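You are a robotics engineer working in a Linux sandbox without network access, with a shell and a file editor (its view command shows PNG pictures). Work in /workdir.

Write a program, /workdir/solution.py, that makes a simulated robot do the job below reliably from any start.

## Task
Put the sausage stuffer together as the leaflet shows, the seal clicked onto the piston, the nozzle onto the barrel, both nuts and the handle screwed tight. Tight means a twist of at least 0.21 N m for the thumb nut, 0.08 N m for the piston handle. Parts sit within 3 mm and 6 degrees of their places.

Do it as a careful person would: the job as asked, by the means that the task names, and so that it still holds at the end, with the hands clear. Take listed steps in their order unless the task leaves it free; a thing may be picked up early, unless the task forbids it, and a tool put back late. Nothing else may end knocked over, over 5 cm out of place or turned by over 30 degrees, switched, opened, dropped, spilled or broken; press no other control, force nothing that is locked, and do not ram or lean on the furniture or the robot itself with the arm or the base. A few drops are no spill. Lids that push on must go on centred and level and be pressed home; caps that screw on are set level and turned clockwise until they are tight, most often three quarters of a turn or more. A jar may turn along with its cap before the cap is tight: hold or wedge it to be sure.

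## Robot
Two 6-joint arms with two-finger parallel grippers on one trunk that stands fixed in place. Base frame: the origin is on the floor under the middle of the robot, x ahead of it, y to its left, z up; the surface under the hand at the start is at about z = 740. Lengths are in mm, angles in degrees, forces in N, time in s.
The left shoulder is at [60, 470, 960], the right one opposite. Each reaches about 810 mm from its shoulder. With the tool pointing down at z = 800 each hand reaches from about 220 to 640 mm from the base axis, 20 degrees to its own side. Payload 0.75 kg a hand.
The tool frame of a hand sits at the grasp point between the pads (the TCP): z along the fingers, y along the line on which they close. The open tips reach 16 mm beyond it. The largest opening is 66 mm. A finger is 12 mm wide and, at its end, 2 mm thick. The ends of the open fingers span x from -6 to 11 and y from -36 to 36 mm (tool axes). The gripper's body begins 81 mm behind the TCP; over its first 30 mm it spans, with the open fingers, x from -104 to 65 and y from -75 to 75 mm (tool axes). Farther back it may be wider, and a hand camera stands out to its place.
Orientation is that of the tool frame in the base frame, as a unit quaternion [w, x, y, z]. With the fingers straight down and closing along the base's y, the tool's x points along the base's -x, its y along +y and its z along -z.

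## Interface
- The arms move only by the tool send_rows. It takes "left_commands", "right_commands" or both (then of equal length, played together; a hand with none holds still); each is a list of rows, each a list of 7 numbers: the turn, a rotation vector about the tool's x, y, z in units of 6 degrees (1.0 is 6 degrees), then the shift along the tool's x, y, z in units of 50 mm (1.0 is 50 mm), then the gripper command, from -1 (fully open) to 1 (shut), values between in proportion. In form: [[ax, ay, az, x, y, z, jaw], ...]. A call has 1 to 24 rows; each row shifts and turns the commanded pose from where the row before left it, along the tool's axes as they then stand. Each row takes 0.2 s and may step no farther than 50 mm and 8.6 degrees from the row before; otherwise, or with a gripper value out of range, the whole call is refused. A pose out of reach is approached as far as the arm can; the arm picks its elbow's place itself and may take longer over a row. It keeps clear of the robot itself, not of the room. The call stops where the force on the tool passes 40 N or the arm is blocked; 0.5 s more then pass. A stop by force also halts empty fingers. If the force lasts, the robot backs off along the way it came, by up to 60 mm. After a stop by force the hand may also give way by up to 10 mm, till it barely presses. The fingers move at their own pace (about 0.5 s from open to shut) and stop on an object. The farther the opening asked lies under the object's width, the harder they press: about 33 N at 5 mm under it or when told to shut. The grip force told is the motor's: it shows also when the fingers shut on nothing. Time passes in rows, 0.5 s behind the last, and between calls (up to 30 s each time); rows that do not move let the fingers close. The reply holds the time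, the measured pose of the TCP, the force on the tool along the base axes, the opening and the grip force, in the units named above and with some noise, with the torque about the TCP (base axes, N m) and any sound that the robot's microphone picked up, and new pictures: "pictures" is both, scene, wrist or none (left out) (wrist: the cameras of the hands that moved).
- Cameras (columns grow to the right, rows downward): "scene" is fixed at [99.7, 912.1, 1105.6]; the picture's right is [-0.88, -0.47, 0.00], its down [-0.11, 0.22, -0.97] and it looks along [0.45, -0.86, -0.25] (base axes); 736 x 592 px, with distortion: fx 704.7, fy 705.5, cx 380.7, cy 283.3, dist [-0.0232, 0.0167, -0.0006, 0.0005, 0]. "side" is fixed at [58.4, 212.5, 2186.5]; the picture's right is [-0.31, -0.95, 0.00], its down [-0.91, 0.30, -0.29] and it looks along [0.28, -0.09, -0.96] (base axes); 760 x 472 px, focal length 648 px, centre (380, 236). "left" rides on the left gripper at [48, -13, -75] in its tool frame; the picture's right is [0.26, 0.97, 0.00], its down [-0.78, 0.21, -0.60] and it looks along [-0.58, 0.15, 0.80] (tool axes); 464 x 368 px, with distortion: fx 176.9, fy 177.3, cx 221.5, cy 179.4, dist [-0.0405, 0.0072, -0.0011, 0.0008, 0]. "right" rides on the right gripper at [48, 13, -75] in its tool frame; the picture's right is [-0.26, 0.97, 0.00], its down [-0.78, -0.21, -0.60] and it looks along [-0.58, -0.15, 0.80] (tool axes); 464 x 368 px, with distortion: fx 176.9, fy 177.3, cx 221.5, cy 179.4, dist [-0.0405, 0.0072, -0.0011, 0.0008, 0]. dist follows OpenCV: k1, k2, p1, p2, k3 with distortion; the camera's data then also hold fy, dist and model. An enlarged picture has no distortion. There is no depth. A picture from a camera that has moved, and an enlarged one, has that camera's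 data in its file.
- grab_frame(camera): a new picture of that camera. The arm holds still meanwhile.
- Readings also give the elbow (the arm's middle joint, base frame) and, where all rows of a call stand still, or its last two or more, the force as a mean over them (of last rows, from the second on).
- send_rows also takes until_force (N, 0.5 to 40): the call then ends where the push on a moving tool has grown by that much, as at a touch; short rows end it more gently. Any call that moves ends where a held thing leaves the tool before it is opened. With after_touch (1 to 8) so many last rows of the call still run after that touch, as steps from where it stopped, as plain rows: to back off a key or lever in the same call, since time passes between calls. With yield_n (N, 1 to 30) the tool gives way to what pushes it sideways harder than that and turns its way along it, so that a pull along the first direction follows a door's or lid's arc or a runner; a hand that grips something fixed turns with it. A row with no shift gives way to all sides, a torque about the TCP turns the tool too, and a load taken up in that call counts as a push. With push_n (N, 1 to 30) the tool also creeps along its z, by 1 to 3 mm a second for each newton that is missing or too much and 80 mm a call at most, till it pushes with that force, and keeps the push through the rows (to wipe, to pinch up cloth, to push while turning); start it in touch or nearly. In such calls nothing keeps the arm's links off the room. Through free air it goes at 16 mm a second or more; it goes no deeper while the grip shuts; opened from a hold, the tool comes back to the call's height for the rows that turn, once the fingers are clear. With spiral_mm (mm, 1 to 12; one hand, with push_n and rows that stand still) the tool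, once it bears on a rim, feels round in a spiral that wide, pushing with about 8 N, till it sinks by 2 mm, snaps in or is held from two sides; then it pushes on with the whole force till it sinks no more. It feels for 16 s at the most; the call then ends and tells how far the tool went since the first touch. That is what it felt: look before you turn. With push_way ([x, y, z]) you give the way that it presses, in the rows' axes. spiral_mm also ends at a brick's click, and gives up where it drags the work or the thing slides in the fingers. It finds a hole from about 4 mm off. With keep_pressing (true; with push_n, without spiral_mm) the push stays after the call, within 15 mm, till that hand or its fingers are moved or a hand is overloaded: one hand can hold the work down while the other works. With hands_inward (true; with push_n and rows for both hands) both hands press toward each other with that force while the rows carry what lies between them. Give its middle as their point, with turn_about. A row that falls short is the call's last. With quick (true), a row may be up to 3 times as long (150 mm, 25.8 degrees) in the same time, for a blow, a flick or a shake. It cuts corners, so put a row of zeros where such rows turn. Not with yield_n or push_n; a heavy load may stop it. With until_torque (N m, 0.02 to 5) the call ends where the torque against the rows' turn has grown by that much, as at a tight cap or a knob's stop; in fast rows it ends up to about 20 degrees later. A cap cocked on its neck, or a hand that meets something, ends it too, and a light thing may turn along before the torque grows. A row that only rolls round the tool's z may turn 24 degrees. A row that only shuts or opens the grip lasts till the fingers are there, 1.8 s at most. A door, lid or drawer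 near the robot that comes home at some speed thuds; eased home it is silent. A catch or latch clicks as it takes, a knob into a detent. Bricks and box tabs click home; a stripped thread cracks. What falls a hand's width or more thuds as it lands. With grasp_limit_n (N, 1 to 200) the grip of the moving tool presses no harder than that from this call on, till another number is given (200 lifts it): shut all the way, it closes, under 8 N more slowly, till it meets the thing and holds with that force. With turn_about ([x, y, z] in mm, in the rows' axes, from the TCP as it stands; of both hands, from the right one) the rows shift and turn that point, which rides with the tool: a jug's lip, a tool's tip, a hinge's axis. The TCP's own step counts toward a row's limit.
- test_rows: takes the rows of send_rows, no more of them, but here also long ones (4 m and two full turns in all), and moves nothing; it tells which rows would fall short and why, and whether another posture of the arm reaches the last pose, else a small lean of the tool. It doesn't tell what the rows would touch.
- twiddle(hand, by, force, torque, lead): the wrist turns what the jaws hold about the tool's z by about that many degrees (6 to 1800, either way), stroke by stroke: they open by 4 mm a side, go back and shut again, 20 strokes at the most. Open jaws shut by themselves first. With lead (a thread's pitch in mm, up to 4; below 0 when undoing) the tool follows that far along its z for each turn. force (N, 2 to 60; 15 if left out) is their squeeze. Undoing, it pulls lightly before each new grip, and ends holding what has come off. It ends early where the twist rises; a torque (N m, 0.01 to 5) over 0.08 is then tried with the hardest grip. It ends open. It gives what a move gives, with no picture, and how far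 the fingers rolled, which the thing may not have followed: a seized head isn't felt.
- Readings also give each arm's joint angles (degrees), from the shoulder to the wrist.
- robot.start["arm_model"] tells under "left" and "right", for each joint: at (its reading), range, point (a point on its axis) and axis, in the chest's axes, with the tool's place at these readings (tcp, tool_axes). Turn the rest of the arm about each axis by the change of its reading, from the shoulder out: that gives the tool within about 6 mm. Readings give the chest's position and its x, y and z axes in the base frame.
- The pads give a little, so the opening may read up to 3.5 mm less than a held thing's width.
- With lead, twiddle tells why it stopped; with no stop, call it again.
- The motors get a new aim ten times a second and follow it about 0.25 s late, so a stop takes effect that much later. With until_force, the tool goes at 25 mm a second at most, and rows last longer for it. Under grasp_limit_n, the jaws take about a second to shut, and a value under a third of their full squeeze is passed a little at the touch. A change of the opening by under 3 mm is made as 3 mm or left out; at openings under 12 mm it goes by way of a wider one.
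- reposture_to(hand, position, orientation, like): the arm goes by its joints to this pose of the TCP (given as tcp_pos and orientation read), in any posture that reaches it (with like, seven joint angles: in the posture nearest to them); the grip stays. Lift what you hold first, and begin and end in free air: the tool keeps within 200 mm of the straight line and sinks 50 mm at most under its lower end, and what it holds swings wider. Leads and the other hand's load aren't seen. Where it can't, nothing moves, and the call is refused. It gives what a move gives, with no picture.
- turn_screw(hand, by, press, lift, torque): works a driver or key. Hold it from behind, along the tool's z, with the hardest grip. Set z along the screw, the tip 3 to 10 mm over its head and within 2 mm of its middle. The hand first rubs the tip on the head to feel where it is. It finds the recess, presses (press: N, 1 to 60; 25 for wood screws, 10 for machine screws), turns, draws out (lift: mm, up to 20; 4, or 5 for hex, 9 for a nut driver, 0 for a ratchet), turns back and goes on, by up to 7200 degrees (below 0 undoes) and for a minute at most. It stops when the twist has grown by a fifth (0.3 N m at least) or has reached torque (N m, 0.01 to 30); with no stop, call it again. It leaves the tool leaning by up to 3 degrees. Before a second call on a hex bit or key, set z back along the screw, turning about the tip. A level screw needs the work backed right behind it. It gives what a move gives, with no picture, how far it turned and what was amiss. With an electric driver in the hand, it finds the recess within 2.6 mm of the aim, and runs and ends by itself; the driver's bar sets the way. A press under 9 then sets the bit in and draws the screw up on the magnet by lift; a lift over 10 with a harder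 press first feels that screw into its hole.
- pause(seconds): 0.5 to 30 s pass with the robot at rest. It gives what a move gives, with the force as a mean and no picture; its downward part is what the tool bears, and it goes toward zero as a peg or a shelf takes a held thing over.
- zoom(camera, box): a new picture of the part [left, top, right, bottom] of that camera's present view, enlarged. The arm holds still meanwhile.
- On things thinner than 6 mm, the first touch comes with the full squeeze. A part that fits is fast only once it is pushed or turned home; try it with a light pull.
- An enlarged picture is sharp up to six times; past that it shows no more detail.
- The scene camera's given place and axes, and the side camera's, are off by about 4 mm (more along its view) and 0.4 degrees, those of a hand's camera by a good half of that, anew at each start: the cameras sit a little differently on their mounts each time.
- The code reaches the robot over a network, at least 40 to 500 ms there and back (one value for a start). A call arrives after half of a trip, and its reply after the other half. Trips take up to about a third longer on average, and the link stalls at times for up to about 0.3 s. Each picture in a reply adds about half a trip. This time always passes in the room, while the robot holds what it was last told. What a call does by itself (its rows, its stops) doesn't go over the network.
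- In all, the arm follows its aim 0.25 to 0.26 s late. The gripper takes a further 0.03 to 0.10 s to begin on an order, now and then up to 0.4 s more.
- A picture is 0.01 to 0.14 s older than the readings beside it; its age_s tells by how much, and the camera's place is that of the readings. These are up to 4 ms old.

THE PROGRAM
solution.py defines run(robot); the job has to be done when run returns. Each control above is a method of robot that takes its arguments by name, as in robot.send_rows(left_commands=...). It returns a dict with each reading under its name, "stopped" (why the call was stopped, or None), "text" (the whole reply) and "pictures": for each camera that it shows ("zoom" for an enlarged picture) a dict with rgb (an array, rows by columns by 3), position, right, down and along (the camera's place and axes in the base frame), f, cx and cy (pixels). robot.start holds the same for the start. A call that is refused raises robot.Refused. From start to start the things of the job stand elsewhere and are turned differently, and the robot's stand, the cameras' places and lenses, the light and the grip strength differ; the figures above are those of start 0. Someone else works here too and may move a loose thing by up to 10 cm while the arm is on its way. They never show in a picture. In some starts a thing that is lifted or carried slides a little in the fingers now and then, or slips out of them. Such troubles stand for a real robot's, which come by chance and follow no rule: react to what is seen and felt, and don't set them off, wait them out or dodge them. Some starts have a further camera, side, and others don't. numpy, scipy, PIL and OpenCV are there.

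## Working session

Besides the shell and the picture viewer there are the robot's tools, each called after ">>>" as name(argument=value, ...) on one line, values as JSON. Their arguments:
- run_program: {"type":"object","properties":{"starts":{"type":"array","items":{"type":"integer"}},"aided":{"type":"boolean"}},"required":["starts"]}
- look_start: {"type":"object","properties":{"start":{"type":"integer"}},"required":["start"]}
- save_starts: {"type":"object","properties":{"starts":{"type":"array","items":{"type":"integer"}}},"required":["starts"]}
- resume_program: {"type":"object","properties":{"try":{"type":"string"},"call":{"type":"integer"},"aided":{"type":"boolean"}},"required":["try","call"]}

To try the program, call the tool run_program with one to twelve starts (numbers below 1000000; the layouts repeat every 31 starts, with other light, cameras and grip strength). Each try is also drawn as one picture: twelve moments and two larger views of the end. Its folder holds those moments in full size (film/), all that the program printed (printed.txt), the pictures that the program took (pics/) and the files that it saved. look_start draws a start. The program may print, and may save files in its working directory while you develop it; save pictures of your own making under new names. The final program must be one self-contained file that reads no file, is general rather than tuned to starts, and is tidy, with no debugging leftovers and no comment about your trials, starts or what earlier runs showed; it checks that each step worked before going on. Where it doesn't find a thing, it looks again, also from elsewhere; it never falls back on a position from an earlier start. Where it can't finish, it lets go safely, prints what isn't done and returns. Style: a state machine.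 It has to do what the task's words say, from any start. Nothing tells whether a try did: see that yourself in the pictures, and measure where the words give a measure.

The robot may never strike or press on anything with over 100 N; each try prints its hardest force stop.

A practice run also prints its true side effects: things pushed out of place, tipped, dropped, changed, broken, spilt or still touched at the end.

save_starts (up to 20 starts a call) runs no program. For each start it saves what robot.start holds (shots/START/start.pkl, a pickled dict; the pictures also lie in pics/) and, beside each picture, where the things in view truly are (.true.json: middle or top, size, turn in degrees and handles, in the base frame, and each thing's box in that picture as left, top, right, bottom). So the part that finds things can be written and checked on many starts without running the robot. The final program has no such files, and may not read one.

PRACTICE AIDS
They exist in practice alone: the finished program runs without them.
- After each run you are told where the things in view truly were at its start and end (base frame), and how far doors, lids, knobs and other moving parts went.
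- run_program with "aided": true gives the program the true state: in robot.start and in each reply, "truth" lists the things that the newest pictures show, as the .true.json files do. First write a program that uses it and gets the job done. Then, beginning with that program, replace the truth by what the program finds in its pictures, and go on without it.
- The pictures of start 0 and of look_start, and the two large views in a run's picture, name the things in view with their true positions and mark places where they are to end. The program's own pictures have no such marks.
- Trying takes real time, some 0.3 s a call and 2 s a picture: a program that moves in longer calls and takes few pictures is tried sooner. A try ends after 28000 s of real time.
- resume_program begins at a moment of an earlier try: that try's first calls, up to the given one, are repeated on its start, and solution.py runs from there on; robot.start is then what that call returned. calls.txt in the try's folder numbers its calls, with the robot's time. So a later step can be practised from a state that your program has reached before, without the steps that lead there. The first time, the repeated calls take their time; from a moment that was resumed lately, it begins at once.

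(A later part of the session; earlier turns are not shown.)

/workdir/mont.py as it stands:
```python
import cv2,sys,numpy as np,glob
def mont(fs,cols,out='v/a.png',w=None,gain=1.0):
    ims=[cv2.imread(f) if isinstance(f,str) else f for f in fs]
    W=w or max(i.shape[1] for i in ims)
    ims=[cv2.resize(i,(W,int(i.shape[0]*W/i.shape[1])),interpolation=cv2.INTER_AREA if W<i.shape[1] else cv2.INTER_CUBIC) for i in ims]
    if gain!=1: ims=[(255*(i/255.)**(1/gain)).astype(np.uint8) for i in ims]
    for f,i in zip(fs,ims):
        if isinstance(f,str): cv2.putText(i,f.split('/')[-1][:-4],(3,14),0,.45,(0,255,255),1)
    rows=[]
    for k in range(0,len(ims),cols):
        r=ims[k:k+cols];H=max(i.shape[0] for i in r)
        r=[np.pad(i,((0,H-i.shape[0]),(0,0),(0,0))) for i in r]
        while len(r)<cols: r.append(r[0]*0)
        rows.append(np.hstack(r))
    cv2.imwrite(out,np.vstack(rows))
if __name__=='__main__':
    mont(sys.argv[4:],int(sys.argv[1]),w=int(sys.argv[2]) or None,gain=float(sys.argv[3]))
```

```bash
cd /workdir; cat src/find.py src/rig.py
```

```text
from rig import *

# ----------------------------------------------------------------- finding

HIGH_SLANTS = ((90, -28), (78, -15), (63, 0), (48, 15))
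LEVEL, LEANING = (25, 25, 0.4, 0.3, 0.3, 8), (25, 25, 3, 7, 7, 8)
LIKELY, SURE, CERTAIN = 0.45, 0.55, 0.75
Sighting = namedtuple("Sighting", "sure merit fit rest guess slack")


def region(middle, half):
    """Least and greatest x and y of a piece of the table."""
    return np.array(middle[:2]) - half, np.array(middle[:2]) + half


def lattice(low, high, step):
    counts = np.ceil((high - low) / step).astype(int)
    return low + (np.indices(counts).reshape(2, -1).T + 0.5) * (high - low) / counts


def cover(area, margin):
    """Points just over the table in and round an area."""
    return np.pad(lattice(area[0] - margin, area[1] + margin, 40), ((0, 0), (0, 1)), constant_values=TABLE + 10)


def sweep(world, picture, camera, name, area, rests):
    """Where in an area a part's outline agrees best with a picture: scores, rests and poses, the best first."""
    back, found = inv(world.pose(camera + " camera")), []
    scale = picture.f / np.linalg.norm(apply(back, [*np.mean(area, 0), TABLE]))
    radius = MESH[kind_of(name)].radius
    level = int(np.clip(np.log2(radius * scale / 9), 1, 3))
    step = 1.4 * 2 ** level / scale
    half = (area[1] - area[0]) / np.ceil((area[1] - area[0]) / 150) / 2
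    for cell in lattice(*area, 150):
        places = np.pad(lattice(cell - half, cell + half, step), ((0, 0), (0, 1)))
        places[:, 2] = TABLE if kind_of(name) in ("base", "tray") else floor_height(world, places)
        for rest in rests:
            count = 1 if rest.period == 1 else int(radius / step / 2) + 1
            turns = np.array([rz(angle) for angle in (np.arange(count) + 0.5) * 30 / count - 15])
            for yaw in range(0, rest.period, 30):
                T = back @ shift(*cell, TABLE) @ rz(yaw) @ rest.pose
                outline = Outline(picture, world.meshes(name), T, spacing=max(3, radius * scale / 7), margin=1e4)
                poses = np.tile(turns @ rz(yaw) @ rest.pose, (len(places), 1, 1))
                poses[:, :3, 3] += np.repeat(places, count, 0)
                if len(outline) >= 12:
                    scores = outline.even(T, 2.5 * 2 ** level).scores(T, back @ poses, level)
                    found.append((scores.max(), rest, poses[scores.argmax()]))
    return sorted(found, key=lambda option: -option[0]), step


def best_guesses(found, most):
    """The leading results of a sweep, at most so many for each rest."""
    guesses = {}
    for score, rest, T in found:
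        if score > 0.75 * found[0][0]:
            guesses.setdefault(id(rest), []).append((rest, T))
    return [guess for alike in guesses.values() for guess in alike[:most]]


def is_red(picture, group, T):
    """Whether a picture is red just inside an outline."""
    pixels, normals, _ = Outline(picture, group, T).project(T)
    tones = picture.sample((pixels - 2.5 * normals)[None])[0]
    return np.percentile(tones[:, 0] / tones[:, 1], 70) > 1.35


class Finder(Rig):
    """Looking for things whose place is not known."""

    def unexplained(self, picture, camera, name):
        """A picture without the edges of the other things that are known."""
        world, eye = self.world, camera + " camera"
        rims = [(RIM_MESH, world.relative(tray, eye)[0]) for tray in TRAYS if tray in world.parts and tray != name]
        return picture.without(world.screens(eye, name) + rims)

    def suppose(self, name, rest, T, slack):
        self.world.put(name, T, (0.01, 0.01, 0.01, 0.01, 0.01, 12 if kind_of(name) in ("nut", "piston") else 0.01))
        self.world.loosen(name, slack, inv(rest.pose))

    def try_pose(self, picture, camera, name, rest, T, step, slack):
        """Fit a part to a picture, about where a sweep has seen it."""
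        world, middle = self.world, MESH[kind_of(name)].middle
        self.suppose(name, rest, T, slack)
        expected, covariance, _ = world.expect(name, camera + " camera")
        ray = unit(expected[:3, :3].T @ apply(expected, middle))
        across = (np.eye(3) - np.outer(ray, ray)) @ carry(frame(middle))[:3]
        covariance = np.linalg.inv(np.linalg.inv(covariance) + across.T @ across / (0.6 * step) ** 2)
        screens = world.screens(camera + " camera", name)
        fit = Fit(picture, world.meshes(name), expected, covariance, screens)
        if fit.count:
            outline = Outline(picture, world.meshes(name), fit.pose, screens).even(fit.pose, 6)
            fit.score = float(outline.scores(fit.pose, fit.pose[None], 0)[0])
        return fit

    def bear_out(self, picture, camera, name, rest, T, step, slack):
        """How well a picture shows a part at about a guessed pose."""
        world, kind, eye = self.world, kind_of(name), camera + " camera"
        fit, angle = self.try_pose(picture, camera, name, rest, T, step, slack), 0
        if fit.score > LIKELY and fit.count > 40 and kind in PLAIN:
            group = [(MESH[kind_of(part)], local) for part, local in world.group(name)]
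            angle = facing(picture, group, fit.pose, world.screens(eye, name) * (kind == "barrel"), PLAIN[kind])
            if angle is not None:
                T = T @ rz(angle + untwist(inv(world.relative(name, eye)[0]) @ fit.pose)[5])
                fit = self.try_pose(picture, camera, name, rest, T, step, slack)
        points = apply(fit.pose, PART_POINTS[kind])
        framed = (abs(picture.pixel(points) / picture.size - 0.5) < 0.5).all(1)
        shown = self.visible(camera, apply(world.pose(eye), points), name)
        sure = (angle is not None and fit.score > SURE and fit.count > 40 and fit.surprise < 4.5
                and framed.mean() > 0.8 and (kind == "tray" or (framed & shown).mean() > 0.6))
        if sure and kind in ("bridge", "seal"):
            sure = fit.score > 0.9 or is_red(picture, world.meshes(name), fit.pose)
        return Sighting(sure, (1 if slack is LEVEL else 0.88) * fit.score * fit.count ** 0.35, fit, rest, T, slack)

    def examine(self, camera, name, guesses, step, rests, slacks):
        """Look closely at a place where a part may be, in one of the guessed poses. Returns the sightings."""
        world, kind = self.world, kind_of(name)
        box = self.frame_box(camera, np.concatenate([apply(T, PART_POINTS[kind]) for _, T in guesses]), 10)
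        if box is None:
            return []
        picture, (rest, T) = self.zoom(camera, box), guesses[0]
        if len(rests) > 1:
            near = region((T @ inv(rest.pose))[:3, 3], 10 + MESH[kind].radius / 3)
            found = sweep(world, self.unexplained(picture, camera, name), camera, name, near, rests)[0]
            guesses = guesses + best_guesses(found, 2)
        if kind == "tray":
            guesses = guesses + [(rest, frame(step * heading(angle)) @ T) for angle in range(0, 360, 90)]
        sightings = [self.bear_out(picture, camera, name, *guess, step, slack) for guess in guesses for slack in slacks]
        world.forget(name)
        return [sighting for sighting in sightings if sighting.fit.score > LIKELY]

    def scan(self, camera, names, area, points, any_way_up):
        """Look for parts in an area with a camera from where it is; `points` have to be in the picture.
        Returns where it may have seen those that it isn't sure of."""
        world, eye, box, hunches = self.world, camera + " camera", self.frame_box(camera, points, 12), {}
        if box is None:
            return hunches
        picture = self.zoom(camera, box)
        for name in names:
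            mesh, rests = MESH[kind_of(name)], RESTS[kind_of(name)][:None if any_way_up or name == "nozzle" else 1]
            slacks = [LEVEL] * (name != "nozzle" or not any_way_up) + [LEANING] * (name in LOOSE_PARTS)
            found, step = sweep(world, self.unexplained(picture, camera, name), camera, name, area, rests)
            found, sightings = [option for option in found if option[0] > 0.3], []
            rival = 0.9 * found[0][0] if found else 0
            for _ in range(4 if any_way_up else 2):
                if found and (found[0][0] > rival or not any(s.sure and s.fit.score > CERTAIN for s in sightings)):
                    middles = np.array([apply(T, mesh.middle) for _, _, T in found])
                    here = np.linalg.norm(middles - middles[0], axis=1) < 10 + min(mesh.radius / 3, 20)
                    guesses = best_guesses([option for option, near in zip(found, here) if near], 1)
                    sightings += self.examine(camera, name, guesses, step, rests, slacks)
                    found = [option for option, near in zip(found, here) if not near]
            best = max(sightings, key=lambda sighting: sighting[:2], default=None)
            if best and best.sure:
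                self.suppose(name, best.rest, best.guess, best.slack)
                world.accept(eye, name, best.fit)
            elif best:
                hunches[name] = apply(world.pose(eye) @ best.fit.pose, mesh.middle)
        return hunches

    def overview(self, points, weights, earlier, hands=tuple(SIDE)):
        """Bring a free hand's camera high up to a place that is not among the `earlier` ones and from which
        it sees most of the points. Returns that camera, or else the fixed one."""
        def missed():
            distance = np.linalg.norm(points - self.world.pose(hand + " camera")[:3, 3], axis=1)
            return 1 - np.average(self.visible(hand, points) * np.minimum(1, (380 / distance) ** 0.5), weights=weights)

        options = []
        for hand in [hand for hand in hands if not self.arms[hand].holding]:
            poses = [T for T in viewpoints(hand, points.mean(0), (300, 390, 480), HIGH_SLANTS)
                     if T[2, 3] > TABLE + 235 and all(gap(T, old)[0] > 90 for old in earlier)]
            options += self.rate_views(hand, poses, missed, 40)
        for _, hand, T in sorted(options, key=lambda option: option[0])[:6]:
            try:
                self.park(OTHER[hand])
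                self.arms[hand].travel(T)
            except NoWay:
                continue
            earlier.append(T)
            return hand
        return "scene"

    def find(self, names, area, views=3, any_way_up=False):
        """Look for parts in an area from several sides. Returns whether all are known now."""
        earlier, margin = [], min(max(MESH[kind_of(name)].radius for name in names) * 0.7, 150)
        points = cover(area, margin if kind_of(names[0]) in ("base", "tray") else 20)
        weights = np.ones(len(points))
        for _ in range(views):
            missing = [name for name in names if name not in self.world.parts]
            if missing:
                camera = self.overview(points, weights, earlier)
                hunches = self.scan(camera, missing, area, points, any_way_up)
                weights *= np.where(self.visible(camera, points), 0.3, 1)
                for name, middle in hunches.items():
                    near = ball(middle, MESH[kind_of(name)].radius + 25)
                    self.scan(self.overview(near, None, earlier), [name], region(middle, (30, 30)), near, any_way_up)
        return all(name in self.world.parts for name in names)
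from arm import *

# ----------------------------------------------------------------- looking

CLOSE_SLANTS = ((12, 35), (30, 15), (55, 0), (75, -15))
# How a part may have moved unseen, a little and at the most: on the table, and between the pads.
NUDGED, SHOVED = (3, 3, 0.2, 0.2, 0.2, 2), (8, 8, 0.3, 0.3, 0.3, 8)
CREPT, SLID = (0.8, 0.2, 0.8, 0.7, 2, 0.7), (5, 0.5, 5, 3, 12, 3)
# For parts that may have turned about their axis unseen: the score under which that is tried, and the turns.
SPINS = {"piston": (0.72, (15, 30, 45)), "nut": (0.55, (20, 40)), "handle": (0.55, range(15, 180, 15))}
# For parts that look much the same from all sides: the radius within which nothing tells which way they face.
PLAIN = {"base": 0, "barrel": 44}


def lens_pixels(lens, points):
    """Where points before a camera appear in its own picture; not a number outside its view."""
    xy = points[:, :2] / np.maximum(points[:, 2:], 1e-3)
    square = (xy ** 2).sum(1, keepdims=True)
    k1, k2 = lens.get("dist", (0, 0))[:2]
    uv = [lens["cx"], lens["cy"]] + lens["f"] * xy * (1 + k1 * square + k2 * square ** 2)
    inside = (points[:, 2] > 10) & (square[:, 0] < 3.5) & (uv >= 0).all(1) & (uv <= lens["size"]).all(1)
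    return np.where(inside[:, None], uv, np.nan)


def ball(middle, radius):
    return middle + radius * unit(np.indices((3, 3, 3)).reshape(3, -1).T - 0.999)


class Rig:
    """The robot with its two arms, its cameras and the world model."""

    def __init__(self, robot):
        self.robot, self.world, self.reply = robot, World(), robot.start
        self.arms = {hand: Arm(self, hand) for hand in SIDE}
        self.lenses, self.snaps = {}, 0
        for name, data in robot.start["pictures"].items():
            self.lenses[name] = {**data, "rgb": None, "size": np.array(data["rgb"].shape[1::-1])}
            if name not in SIDE:
                self.world.put(name + " camera", camera_frame(data), (4, 4, 8, 0.4, 0.4, 0.4))

    def call(self, control, **arguments):
        self.reply = getattr(self.robot, control)(**arguments)
        for arm in self.arms.values():
            arm.note(self.reply)
        self.snaps += any("heard" in line and "snap" in line for line in self.reply["text"].splitlines())
        return self.reply

    def park(self, hand):
        if not self.arms[hand].is_parked:
            self.go(hand, HOME[hand])

    def go(self, hand, goal, opening=None):
        """Travel to a pose, with the other arm out of the way if need be."""
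        try:
            self.arms[hand].travel(goal, opening)
        except NoWay:
            if not self.arms[OTHER[hand]].make_way():
                raise
            self.arms[hand].travel(goal, opening)

    def points(self, name):
        if name in SIDE:
            tips = FINGER_POINTS[FINGER_POINTS[:, 2] > -36] + [0, self.world.openings[name] / 2, 0]
            return apply(self.world.pose(name), np.r_[tips, tips * [1, -1, 1]])
        return apply(self.world.pose(name), PART_POINTS[kind_of(name)])

    def frame_box(self, camera, points, margin=8.0):
        """The part of a camera's view that shows the points, or None if it shows none."""
        lens = self.lenses[camera]
        uv = lens_pixels(lens, apply(inv(self.world.pose(camera + " camera")), points))
        if np.isnan(uv).all():
            return None
        low, high, size = np.nanmin(uv, 0) - margin, np.nanmax(uv, 0) + margin, lens["size"]
        half = size / 2 * np.clip(((high - low) / size).max(), 1 / 6, 1)
        middle = np.clip((low + high) / 2, half, size - half)
        return [int(round(x)) for x in (*(middle - half), *(middle + half))]

    def zoom(self, camera, box=None):
        box = box or [0, 0, *map(int, self.lenses[camera]["size"])]
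        picture = Picture(self.robot.zoom(camera=camera, box=box)["pictures"]["zoom"])
        if camera in SIDE:
            self.arms[camera].note_picture(picture)
        return picture

    def read(self, picture, camera, names, slack=None):
        """Fit things to a picture, and take in those that agree with it. The first may have moved by `slack`,
        and any that fits poorly may have been turned or nudged."""
        world, eye, seen = self.world, camera + " camera", {}

        def refit(worlds, least):
            better, other = max(((other.fit(picture, eye, name), other) for other in worlds),
                                key=lambda pair: pair[0].score * pair[0].convincing)
            if not better.convincing or better.score < least:
                return fit
            world.P, world.locals = other.P, other.locals
            return better

        for name in names:
            fit, (poor, spins) = world.fit(picture, eye, name), SPINS.get(kind_of(name), (-1, ()))
            if slack and name == names[0]:
                fit = refit([world.loosened(name, slack)], (fit.score + 0.08) * fit.convincing)
            if fit.count and fit.score < poor and (name == "piston" or world.footing(name) == "base"):
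                fit = refit([world.spun(name, angle) for angle in spins], max(fit.score + 0.15, 0.6))
            if fit.count and name == "barrel" and not is_mounted(world, name):
                angle = facing(picture, world.meshes(name), fit.pose, world.screens(eye, name), PLAIN[name])
                if angle is not None and abs(wrap(angle)) > 5:
                    fit = refit([world.loosened(name, slack or EXACT).spun(name, angle)], fit.score)
            if fit.count and fit.score < 0.65 and world.footing(name):
                fit = refit([world.loosened(world.footing(name), NUDGED)], max(fit.score + 0.15, 0.68))
            if fit.convincing:
                world.accept(eye, name, fit)
                seen[name] = fit
        return seen

    def look(self, camera, names, points=None, slack=None):
        """Take an enlarged picture of things (or of given points on them) and correct the model by it."""
        points = np.concatenate([self.points(name) for name in names]) if points is None else points
        world = self.world.loosened(names[0], slack) if slack else self.world
        T, covariance, _ = world.expect(names[0], camera + " camera")
        middle = apply(inv(world.pose(names[0])), points.mean(0))
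        A = carry(frame(middle))[:3]
        blur = math.sqrt(np.trace(A @ covariance @ A.T)) / max(np.linalg.norm(apply(T, middle)), 50)
        box = self.frame_box(camera, points, 6 + (1.2 if slack else 2) * blur * self.lenses[camera]["f"])
        return {} if box is None else self.read(self.zoom(camera, box), camera, names, slack)

    def visible(self, camera, points, through=None):
        """Which of the points a camera has in view, if it could see `through` one part."""
        X = apply(inv(self.world.pose(camera + " camera")), points)
        shown = ~np.isnan(lens_pixels(self.lenses[camera], X)[:, 0])
        for mesh, T in self.world.screens(camera + " camera", through):
            shown[shown] = ~mesh.hides(inv(T)[:3, 3], apply(inv(T), X[shown]))
        return shown

    def foresee(self, camera, names, points, watch, unseen):
        """The variance of `watch` (rows over the state) that a look would leave, and a cost for what stays unseen."""
        world, lens, P, cost = self.world, self.lenses[camera], self.world.P, 3.0 * len(unseen)
        box = self.frame_box(camera, points)
        if box is not None:
            scale = lens["size"][0] / (box[2] - box[0])
            view = Lens(lens["f"] * scale, (np.array([lens["cx"], lens["cy"]]) - box[:2]) * scale, lens["size"])
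            for name in names:
                T, J = world.relative(name, camera + " camera")
                outline = Outline(view, world.meshes(name), T, world.screens(camera + " camera", name), spacing=12)
                if len(outline) >= 10:
                    G = outline.project(T)[2]
                    H, noise = G.T @ G, world.expect(name, camera + " camera")[2]
                    P = P - P @ J.T @ np.linalg.inv(np.eye(6) + H @ (J @ P @ J.T + noise)) @ H @ J @ P
                    cost -= 3.0 * (name in unseen) * min(len(outline) / 30, 1)
        return cost + np.einsum("ij,jk,ik->", watch, P, watch)

    def rate_views(self, hand, poses, judge, most):
        """Some clear ones among poses of a hand, each with what `judge` says while the model has the hand there."""
        arm, room = self.arms[hand], Room(self.world, hand)
        kept, options = self.world.joints[hand], []
        for T in RANDOM.permutation(poses):
            q = self.world.postures(hand, T)
            if (len(options) < most and np.isfinite(strain(q))
                    and room.clearance(q, arm.opening, arm.load, T=T, enough=20) > 20):
                self.world.joints[hand] = q
                options.append((judge(), hand, T))
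        self.world.joints[hand] = kept
        return options

    def measure(self, name, other, pivot, needed, points=None, free=(), slack=None):
        """Look from the most telling sides until two things have been seen and one is known against the other
        within `needed` (at `pivot`). The hands `free` may move for it. Returns whether both were seen."""
        world, seen, tried = self.world, set(), []
        names = [n for n in (other, name) if n not in SIDE and n is not None]
        points = np.concatenate([self.points(n) for n in names]) if points is None else points
        cameras = [camera for camera in self.lenses if camera != "side"]
        for _ in range(5):
            if seen == set(names) and (world.doubt(name, other, pivot) < needed).all():
                break
            watch = carry(pivot) @ world.relative(name, other)[1] / np.array(needed)[:, None]
            unseen = set(names) - seen
            options = [(self.foresee(camera, names, points, watch, unseen), camera, None) for camera in cameras]
            if not options or min(options)[0] > 1.5:
                for hand in free:
                    for ranges in ((160, 230, 320), (420, 520)):
                        poses = [T for T in viewpoints(hand, points.mean(0), ranges, CLOSE_SLANTS)
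                                 if all(gap(T, old)[0] > 50 for old in tried)]
                        views = self.rate_views(
                            hand, poses, lambda: 1.3 * self.foresee(hand, names, points, watch, unseen), 15)
                        options += views
                        if len(views) > 2:
                            break
            if not options:
                break
            _, camera, T = min(options, key=lambda option: option[0])
            if T is not None:
                tried.append(T)
                try:
                    self.arms[camera].travel(T)
                except NoWay:
                    continue
            cameras = [c for c in cameras if c != camera]
            seen |= set(self.look(camera, names, points, None if names[0] in seen else slack))
        return seen == set(names)
```

```bash
cd /workdir; sed -n 305,350p runs/067_start2012/log.txt | cut -c1-260
```

```text
  push(-1, 3) bridge h -0.2 (-0.0 0.5 -0.2 | yaw -0.3 tilt 0.5) F [-0.6 -0.6  5.6] open 33.7 call 373
  pic 189 right f=250: bridge 0.92 n112 s0.5 w3 -0.0 0.1 -0.0 -0.6 0.2 0.1
  pic 190 right f=338: base 0.83 n441 s0.6 w3 0.1 -0.5 -0.2 -0.1 -0.1 -0.2; bridge 1.08 n207 s1.7 w5 2.2 0.6 -2.3 0.1 -0.7 0.2
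  pic 191 left f=520: base 0.73 n384 s0.5 w1 -0.2 0.1 -0.4 0.0 0.0 0.1; bridge 0.82 n201 s2.5 w2 -2.0 -0.2 2.7 -0.1 0.3 -0.2
 SEATED bridge True [0.  0.6 0.4] (-0.5 -0.4 150.0 | yaw 0.1 tilt 0.4)
SAVED 380 at call 380
STATE NUT clock 590 real 1131
 REACH first nut left cost 3.1 lean 0 (301.7 415.1 743.9 | yaw 20.4 tilt 0.1) to (332.2 116.4 904.2 | yaw -44.9 tilt 0.2) call 380
  pic 192 left f=907: first nut* 0.61 n160 s2.9 w40 17.2 4.5 -0.4 -0.0 -0.0 -15.3
  pic 193 left f=679: first nut* 0.56 n190 s0.5 w3 0.1 -0.1 0.1 -0.0 -0.1 -0.3
  pic 194 left f=904: first nut 1.00 n270 s5.9 w23 1.5 0.1 -5.3 0.1 0.2 -1.0
  gripped tool (318.9 426.0 763.7 | yaw 153.2 tilt 180.0) open 26.9 F [ 0.2 -0.3  0.1] M [0.03 0.06 0.  ] call 394
  pic 195 left f=570: first nut 0.86 n164 s2.4 w9 2.5 -1.4 -3.0 -0.4 -0.5 -0.0
  pic 196 left f=587: first nut 0.89 n168 s0.6 w5 0.2 -0.1 -0.5 0.0 0.2 0.1
  pic 197 left f=518: base 0.76 n217 s0.9 w2 -0.3 -0.9 0.6 -0.1 0.1 0.1
  pic 198 left f=592: first nut 0.73 n169 s0.2 w5 0.1 -0.0 -0.2 -0.0 -0.0 0.0
  pic 199 left f=467: base 0.84 n121 s0.7 w2 0.3 0.0 -1.0 0.0 -0.0 -0.0; first nut 0.74 n134 s0.2 w2 0.1 -0.1 -0.2 -0.0 -0.0 0.0
  pic 200 scene f=4073: base 0.88 n131 s0.9 w3 -0.0 -0.1 0.0 -0.0 0.0 0.1; first nut REJECT 0.40 n122 s1.9 w2 -0.4 -0.0 -0.9 0.0 -0.1 0.0
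  pic 201 right f=885: base 0.76 n69 s0.7 w5 0.3 -0.4 0.2 0.0 -0.0 -0.0; first nut 0.51 n109 s2.9 w3 -1.1 0.0 -2.1 0.0 -0.1 -0.1
  pic 202 right f=1046: base REJECT 0.61 n31 s0.7 w4 -0.5 -0.3 0.9 0.0 0.0 0.1; first nut 0.49 n95 s0.6 w4 -0.1 0.4 0.5 -0.0 0.0 0.1
  pic 203 right f=1059: base REJECT 0.65 n47 s0.6 w12 0.0 0.5 0.9 0.0 -0.0 -0.0; first nut REJECT 0.42 n115 s0.7 w4 -0.6 -0.0 -0.4 0.1 0.1 -0.0
  pic 204 left f=462: base 0.83 n113 s1.0 w1 -0.0 -0.2 -1.7 -0.0 0.0 0.0; first nut 0.70 n132 s0.1 w2 0.0 -0.0 0.1 -0.0 -0.0 -0.0
  pic 205 scene f=4073: base 0.89 n128 s0.5 w3 0.1 0.1 -0.1 -0.0 0.0 0.1; first nut REJECT 0.38 n102 s0.5 w2 -0.4 0.2 0.1 0.0 -0.1 0.0
  pic 206 right f=1059: base 0.65 n47 s0.8 w4 -0.3 -0.5 1.2 0.0 -0.0 0.0; first nut REJECT 0.41 n112 s0.9 w3 -0.4 0.1 -0.6 0.1 0.1 0.0
  pic 207 right f=886: base 0.76 n65 s2.0 w4 0.8 0.1 -2.5 -0.0 0.1 0.1; first nut REJECT 0.13 n102 s1.3 w3 -0.0 -0.1 0.9 0.0 0.0 0.0
  pic 208 right f=886: base 0.64 n68 s0.8 w4 -0.2 0.2 1.0 0.0 -0.0 -0.0; first nut REJECT 0.28 n116 s1.2 w3 -0.1 -0.1 -0.9 -0.0 0.0 -0.0
  lined up sd[0.3 0.3 0.5 0.4 0.4 0.4] first nut h 10.7 (0.3 -0.5 10.7 | yaw 0.1 tilt 0.3) F [-0.2  0.1  0.2] open 26.9 call 423
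  push(6, 3) first nut h 3.2 (2.0 1.1 3.2 | yaw 0.1 tilt 0.5) F [ 0.  -0.6  2. ] open 26.9 call 424
  MADE WAY right go > fit_screw > start_thread > claim
  started first nut h 3.6 (2.8 0.0 3.6 | yaw 80.2 tilt 0.8) F [-0.3  0.2 -0.4] open 26.9 call 429
  call 432 send_rows None heard: thud
  pic 209 scene f=4092: base 1.01 n99 s0.3 w2 -0.2 -0.3 0.2 0.0 0.0 0.0; first nut* REJECT 0.15 n151 s2.2 w11 -8.7 1.9 -0.1 -0.1 -0.4 -3.3
  pic 210 left f=337: base 0.81 n102 s0.5 w2 -0.2 -0.4 0.4 -0.0 0.0 0.0; first nut* REJECT 0.15 n126 s2.8 w14 1.3 8.5 -0.2 -0.5 0.2 -0.5
  pic 211 right f=958: base 1.21 n41 s0.4 w3 0.1 0.4 -0.2 0.0 0.0 0.0; first nut* REJECT 0.04 n97 s2.2 w9 6.9 3.0 -1.5 -0.2 0.3 2.1
  pic 212 right f=947: base REJECT 0.00 n0 s0.0 w0 0.0 0.0 0.0 0.0 0.0 0.0; first nut* REJECT 0.06 n119 s0.5 w4 0.4 0.0 -0.6 0.0 -0.1 0.1
  pic 213 right f=948: base 0.84 n42 s0.4 w5 -0.2 -0.3 0.4 -0.0 -0.0 0.0; first nut* REJECT 0.13 n111 s0.7 w3 -0.2 0.0 -0.7 0.1 0.2 -0.5
TROUBLE NUT Trouble('the first nut is not on its stud') call 440
   at run > go > fit_screw > run_down > regrip > look
SAVED 440 at call 440
STATE RECOVER clock 712 real 1388
  pic 214 scene f=2055: base 0.82 n706 s1.0 w1 0.2 0.5 -0.3 0.1 0.0 0.0
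  pic 215 scene f=4069: first nut* REJECT 0.06 n153 s1.3 w4 0.4 0.3 -1.0 -0.4 0.2 0.7
  pic 216 left f=1059: first nut* REJECT 0.16 n138 s1.9 w14 1.2 -6.1 -0.5 0.3 -0.1 -1.6
  pic 217 left f=1044: first nut* REJECT 0.26 n126 s1.1 w14 -3.1 -2.8 -0.2 -0.1 0.1 -0.4
  pic 218 left f=1044: first nut* REJECT 0.27 n126 s1.1 w14 -2.8 -2.8 -0.6 -0.1 -0.0 -0.4
  pic 219 scene f=4073: first nut* REJECT 0.07 n152 s2.1 w9 -0.2 0.1 5.0 -0.0 -0.2 -0.1
```

```bash
cd /workdir; grep -h -A2 "lined up.*nut" runs/067_*/log.txt | grep -v "^--" | cut -c1-170 | head -70
```

```text
  lined up sd[0.3 0.3 0.5 0.4 0.4 0.4] first nut h 10.7 (0.3 -0.5 10.7 | yaw 0.1 tilt 0.3) F [-0.2  0.1  0.2] open 26.9 call 423
  push(6, 3) first nut h 3.2 (2.0 1.1 3.2 | yaw 0.1 tilt 0.5) F [ 0.  -0.6  2. ] open 26.9 call 424
  MADE WAY right go > fit_screw > start_thread > claim
  lined up sd[0.3 0.2 0.2 0.3 0.3 0.3] first nut h 11.2 (-0.5 -0.2 11.2 | yaw -0.1 tilt 0.5) F [-1.3  0.5  0. ] open 26.9 call 456
  push(6, 3) first nut h 7.5 (-0.0 -0.0 7.5 | yaw 0.1 tilt 0.3) F [-0.3  0.8 11.8] open 26.9 call 457
  started first nut h 6.9 (0.2 -0.0 6.9 | yaw 80.0 tilt 0.1) F [ 0.6 -1.7 -1.9] open 26.9 call 460
  lined up sd[0.3 0.3 0.5 0.3 0.4 0.3] second nut h 11.6 (-0.2 -0.2 11.6 | yaw 0.3 tilt 0.6) F [-1.9  2.6 -0.9] open 26.9 call 627
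  push(6, 3) second nut h 7.7 (-0.5 0.4 7.7 | yaw -0.1 tilt 0.3) F [ 1.1 -0.8  7.5] open 26.9 call 628
  MADE WAY right go > fit_screw > start_thread > claim
  lined up sd[0.3 0.3 0.3 0.2 0.2 0.4] first nut h 12.5 (-0.3 -0.2 12.5 | yaw 0.5 tilt 0.2) F [-2.   3.4 -0.5] open 27.0 call 377
  push(6, 3) first nut h 7.6 (-0.3 0.3 7.6 | yaw 0.3 tilt 0.2) F [ 1.5 -3.6  3.6] open 27.0 call 378
  MADE WAY right go > fit_screw > start_thread > claim
  lined up sd[0.3 0.3 0.4 0.3 0.3 0.3] second nut h 10.5 (-0.1 -0.1 10.5 | yaw -0.1 tilt 0.3) F [-3.4 -3.8 -0.5] open 27.0 call 492
  push(6, 3) second nut h 8.0 (-0.7 -0.0 8.0 | yaw -0.3 tilt 0.2) F [3.  2.5 3.5] open 27.0 call 493
  started second nut h 6.8 (-0.4 -0.2 6.8 | yaw 80.0 tilt 0.2) F [0.8 1.1 0.5] open 27.0 call 496
  lined up sd[0.3 0.3 0.4 0.3 0.3 0.3] first nut h 9.9 (0.5 0.0 9.9 | yaw 0.1 tilt 0.2) F [ 2.1 -3.4  0.2] open 26.9 call 364
  push(6, 3) first nut h 7.4 (0.3 -0.3 7.4 | yaw 0.2 tilt 0.2) F [ 2.4 -2.8  6. ] open 27.0 call 365
  MADE WAY right go > fit_screw > start_thread > claim
  lined up sd[0.2 0.3 0.2 0.3 0.3 0.3] second nut h 10.3 (-0.4 0.4 10.3 | yaw -0.2 tilt 0.4) F [0.3 0.  0.1] open 26.9 call 478
  push(6, 3) second nut h 7.3 (0.4 -0.0 7.3 | yaw -0.2 tilt 0.2) F [5.2 4.3 3.2] open 27.0 call 479
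  started second nut h 6.3 (0.3 0.2 6.3 | yaw 80.4 tilt 0.1) F [1.6 2.3 2.8] open 26.9 call 482
  lined up sd[0.3 0.3 0.3 0.3 0.3 0.3] first nut h 10.2 (-0.4 -0.3 10.2 | yaw 0.0 tilt 0.2) F [ 1.2 -2.6  1. ] open 27.0 call 344
  push(6, 3) first nut h 7.1 (0.3 -0.1 7.1 | yaw 0.0 tilt 0.1) F [ 0.8 -1.2  9.1] open 27.0 call 345
  started first nut h 6.3 (0.4 0.2 6.3 | yaw 80.1 tilt 0.2) F [ 1.  -2.5 -1.3] open 27.0 call 348
  lined up sd[0.3 0.3 0.3 0.4 0.3 0.3] second nut h 11.9 (-0.1 -0.4 11.9 | yaw 0.1 tilt 0.0) F [0.1 0.3 0.9] open 27.0 call 459
  push(6, 3) second nut h 7.2 (-0.2 0.1 7.2 | yaw 0.1 tilt 0.1) F [ 0.8 -0.2 11.8] open 27.0 call 460
  started second nut h 6.6 (-0.2 0.6 6.6 | yaw 80.4 tilt 0.2) F [-1.2 -1.1 -1.6] open 27.0 call 463
  lined up sd[0.3 0.3 0.3 0.3 0.3 0.3] first nut h 12.2 (-0.0 -0.0 12.2 | yaw -0.3 tilt 0.2) F [ 0.7 -0.3  0.9] open 26.9 call 367
  push(6, 3) first nut h 7.3 (-0.1 0.1 7.3 | yaw 0.2 tilt 0.1) F [-1.9 -0.2  5.3] open 26.9 call 368
  started first nut h 6.4 (0.1 0.4 6.4 | yaw 79.9 tilt 0.1) F [ 0.1 -0.1 -2.8] open 27.1 call 371
  lined up sd[0.3 0.3 0.3 0.3 0.3 0.3] second nut h 11.8 (-0.3 -0.1 11.8 | yaw -0.3 tilt 0.3) F [-4.3 -2.8 -1.2] open 26.7 call 483
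  push(6, 3) second nut h 7.2 (0.3 -0.2 7.2 | yaw 0.1 tilt 0.0) F [3.  2.6 3.3] open 26.7 call 484
  started second nut h 6.4 (0.4 0.2 6.4 | yaw 79.9 tilt 0.2) F [-0.4 -0.4 -2.9] open 26.7 call 487
  lined up sd[0.3 0.3 0.3 0.2 0.2 0.3] first nut h 10.5 (0.8 0.5 10.5 | yaw 0.2 tilt 0.5) F [ 2.7 -2.1  0. ] open 27.0 call 493
  push(6, 3) first nut h 7.2 (0.4 0.7 7.2 | yaw -0.1 tilt 0.2) F [-0.7  1.8  4.1] open 27.0 call 494
  MADE WAY right go > fit_screw > start_thread > claim
  lined up sd[0.3 0.3 0.3 0.3 0.3 0.4] second nut h 11.9 (0.7 -0.5 11.9 | yaw 0.1 tilt 0.4) F [2.8 3.7 0.6] open 27.0 call 622
  push(6, 3) second nut h 7.2 (-0.0 -0.0 7.2 | yaw -0.0 tilt 0.1) F [-0.2  0.6  6.2] open 27.0 call 623
  started second nut h 6.4 (-0.2 -0.3 6.4 | yaw 80.0 tilt 0.2) F [2.2 3.3 2.6] open 27.0 call 626
  lined up sd[0.4 0.3 0.4 0.3 0.3 0.3] first nut h 11.3 (0.3 -0.0 11.3 | yaw -0.2 tilt 0.7) F [-2.1  1.6 -1.8] open 26.7 call 390
  push(6, 3) first nut h 7.0 (0.3 0.2 7.0 | yaw -0.1 tilt 0.4) F [ 2.5 -4.2  3.1] open 26.7 call 391
  MADE WAY right go > fit_screw > start_thread > claim
  lined up sd[0.3 0.3 0.3 0.3 0.3 0.3] second nut h 11.7 (-0.0 0.2 11.7 | yaw 0.2 tilt 0.0) F [ 2.7  3.4 -0.6] open 27.0 call 502
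  push(6, 3) second nut h 7.1 (0.6 0.5 7.1 | yaw 0.1 tilt 0.1) F [-0.3 -0.9  5.9] open 27.0 call 503
  started second nut h 6.0 (-0.0 0.9 6.0 | yaw 80.3 tilt 0.2) F [-0.3 -0.2 -2. ] open 27.0 call 506
  lined up sd[0.4 0.3 0.3 0.2 0.3 0.4] first nut h 11.7 (0.3 0.1 11.7 | yaw 0.1 tilt 0.3) F [-0.9  3.9 -0.7] open 26.9 call 349
  push(6, 3) first nut h 7.3 (0.4 -0.2 7.3 | yaw 0.1 tilt 0.1) F [ 1.1 -3.1  2.2] open 26.9 call 350
  started first nut h 6.8 (0.4 0.5 6.8 | yaw 80.6 tilt 0.3) F [ 0.2 -0.7 -1.8] open 26.9 call 353
  lined up sd[0.3 0.3 0.3 0.3 0.3 0.3] second nut h 10.9 (-0.1 -0.7 10.9 | yaw 0.1 tilt 0.6) F [3.3 4.3 0.5] open 26.9 call 467
  push(6, 3) second nut h 7.3 (0.5 0.0 7.3 | yaw -0.5 tilt 0.1) F [ 0.3 -0.3  8.8] open 26.9 call 468
  started second nut h 6.1 (0.9 0.2 6.1 | yaw 79.7 tilt 0.4) F [3.3 3.1 1.4] open 26.9 call 471
  lined up sd[0.3 0.3 0.3 0.3 0.3 0.4] first nut h 10.5 (-0.1 0.5 10.5 | yaw -0.7 tilt 0.1) F [ 0.8 -2.2 -0.8] open 26.9 call 363
  push(6, 3) first nut h 7.6 (-0.1 0.1 7.6 | yaw -0.0 tilt 0.1) F [-0.5  2.3 10. ] open 26.9 call 364
  MADE WAY right go > fit_screw > start_thread > claim
  lined up sd[0.3 0.2 0.2 0.3 0.3 0.3] second nut h 11.8 (-0.5 -0.3 11.8 | yaw 0.1 tilt 0.2) F [-1.2 -0.9 -0.1] open 26.7 call 472
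  push(6, 3) second nut h 7.5 (0.5 0.5 7.5 | yaw -0.0 tilt 0.1) F [2.1 1.8 3.4] open 26.7 call 473
  MADE WAY left go > fit_screw > start_thread > claim
  lined up sd[0.3 0.3 0.3 0.2 0.3 0.4] first nut h 11.5 (-0.2 -0.4 11.5 | yaw 0.1 tilt 0.3) F [-2.2  3.2 -0.9] open 26.9 call 424
  push(6, 3) first nut h 7.5 (0.2 0.2 7.5 | yaw -0.2 tilt 0.2) F [ 1.9 -2.5  0.7] open 26.9 call 425
  MADE WAY right go > fit_screw > start_thread > claim
  lined up sd[0.3 0.3 0.4 0.4 0.4 0.3] second nut h 11.4 (-0.5 0.1 11.4 | yaw -0.3 tilt 0.1) F [ 3.3  2.2 -0.1] open 27.1 call 538
  push(6, 3) second nut h 7.7 (0.0 0.2 7.7 | yaw -0.2 tilt 0.3) F [ 0.1 -1.5  7.2] open 27.1 call 539
  started second nut h 6.7 (0.2 0.2 6.7 | yaw 80.3 tilt 0.4) F [1.  1.8 0.7] open 27.1 call 542
```

```bash
cd /workdir; cat m.sh; ./m.sh runs/067_start2012/ov 4 460 194 195 198 199 200 201 202 203 204 205 207 208
```

```text
#!/bin/bash
# m.sh rundir cols width pic...
d=$1; c=$2; w=$3; shift 3; fs=""
for n in "$@"; do fs="$fs $(printf "%s/ov/%03d.jpg" $d $n)"; done
python3 /workdir/mont.py $c $w 1 $fs[ WARN:0@0.007] global loadsave.cpp:275 findDecoder imread_('runs/067_start2012/ov/ov/194.jpg'): can't open/read file: check file path/integrity
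[ WARN:0@0.007] global loadsave.cpp:275 findDecoder imread_('runs/067_start2012/ov/ov/195.jpg'): can't open/read file: check file path/integrity
[ WARN:0@0.007] global loadsave.cpp:275 findDecoder imread_('runs/067_start2012/ov/ov/198.jpg'): can't open/read file: check file path/integrity
[ WARN:0@0.007] global loadsave.cpp:275 findDecoder imread_('runs/067_start2012/ov/ov/199.jpg'): can't open/read file: check file path/integrity
[ WARN:0@0.007] global loadsave.cpp:275 findDecoder imread_('runs/067_start2012/ov/ov/200.jpg'): can't open/read file: check file path/integrity
[ WARN:0@0.007] global loadsave.cpp:275 findDecoder imread_('runs/067_start2012/ov/ov/201.jpg'): can't open/read file: check file path/integrity
[ WARN:0@0.007] global loadsave.cpp:275 findDecoder imread_('runs/067_start2012/ov/ov/202.jpg'): can't open/read file: check file path/integrity
[ WARN:0@0.007] global loadsave.cpp:275 findDecoder imread_('runs/067_start2012/ov/ov/203.jpg'): can't open/read file: check file path/integrity
[ WARN:0@0.007] global loadsave.cpp:275 findDecoder imread_('runs/067_start2012/ov/ov/204.jpg'): can't open/read file: check file path/integrity
[ WARN:0@0.007] global loadsave.cpp:275 findDecoder imread_('runs/067_start2012/ov/ov/205.jpg'): can't open/read file: check file path/integrity
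[ WARN:0@0.007] global loadsave.cpp:275 findDecoder imread_('runs/067_start2012/ov/ov/207.jpg'): can't open/read file: check file path/integrity
[ WARN:0@0.007] global loadsave.cpp:275 findDecoder imread_('runs/067_start2012/ov/ov/208.jpg'): can't open/read file: check file path/integrity
Traceback (most recent call last):
  File "/workdir/mont.py", line 17, in <module>
    mont(sys.argv[4:],int(sys.argv[1]),w=int(sys.argv[2]) or None,gain=float(sys.argv[3]))
    ~~~~^^^^^^^^^^^^^^^^^^^^^^^^^^^^^^^^^^^^^^^^^^^^^^^^^^^^^^^^^^^^^^^^^^^^^^^^^^^^^^^^^^
  File "/workdir/mont.py", line 5, in mont
    ims=[cv2.resize(i,(W,int(i.shape[0]*W/i.shape[1])),interpolation=cv2.INTER_AREA if W<i.shape[1] else cv2.INTER_CUBIC) for i in ims]
                             ^^^^^^^
AttributeError: 'NoneType' object has no attribute 'shape'
```

View /workdir/v/a.png

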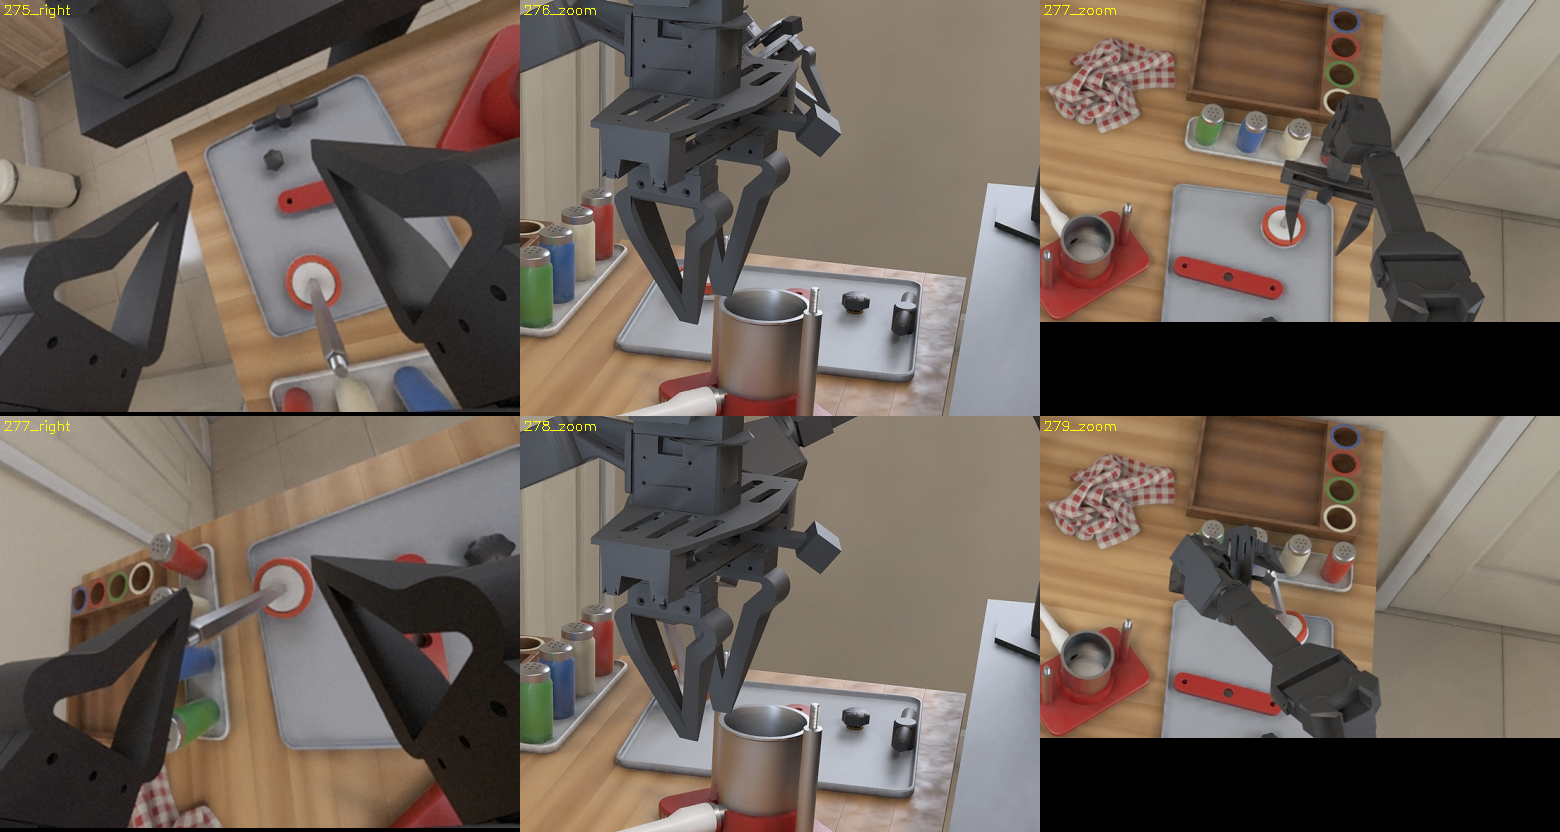

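```bash
cd /workdir; ./m.sh runs/067_start2012 4 460 192 194 195 198 199 200 201 202 204 205 207 208
```

```text
(no output)
```

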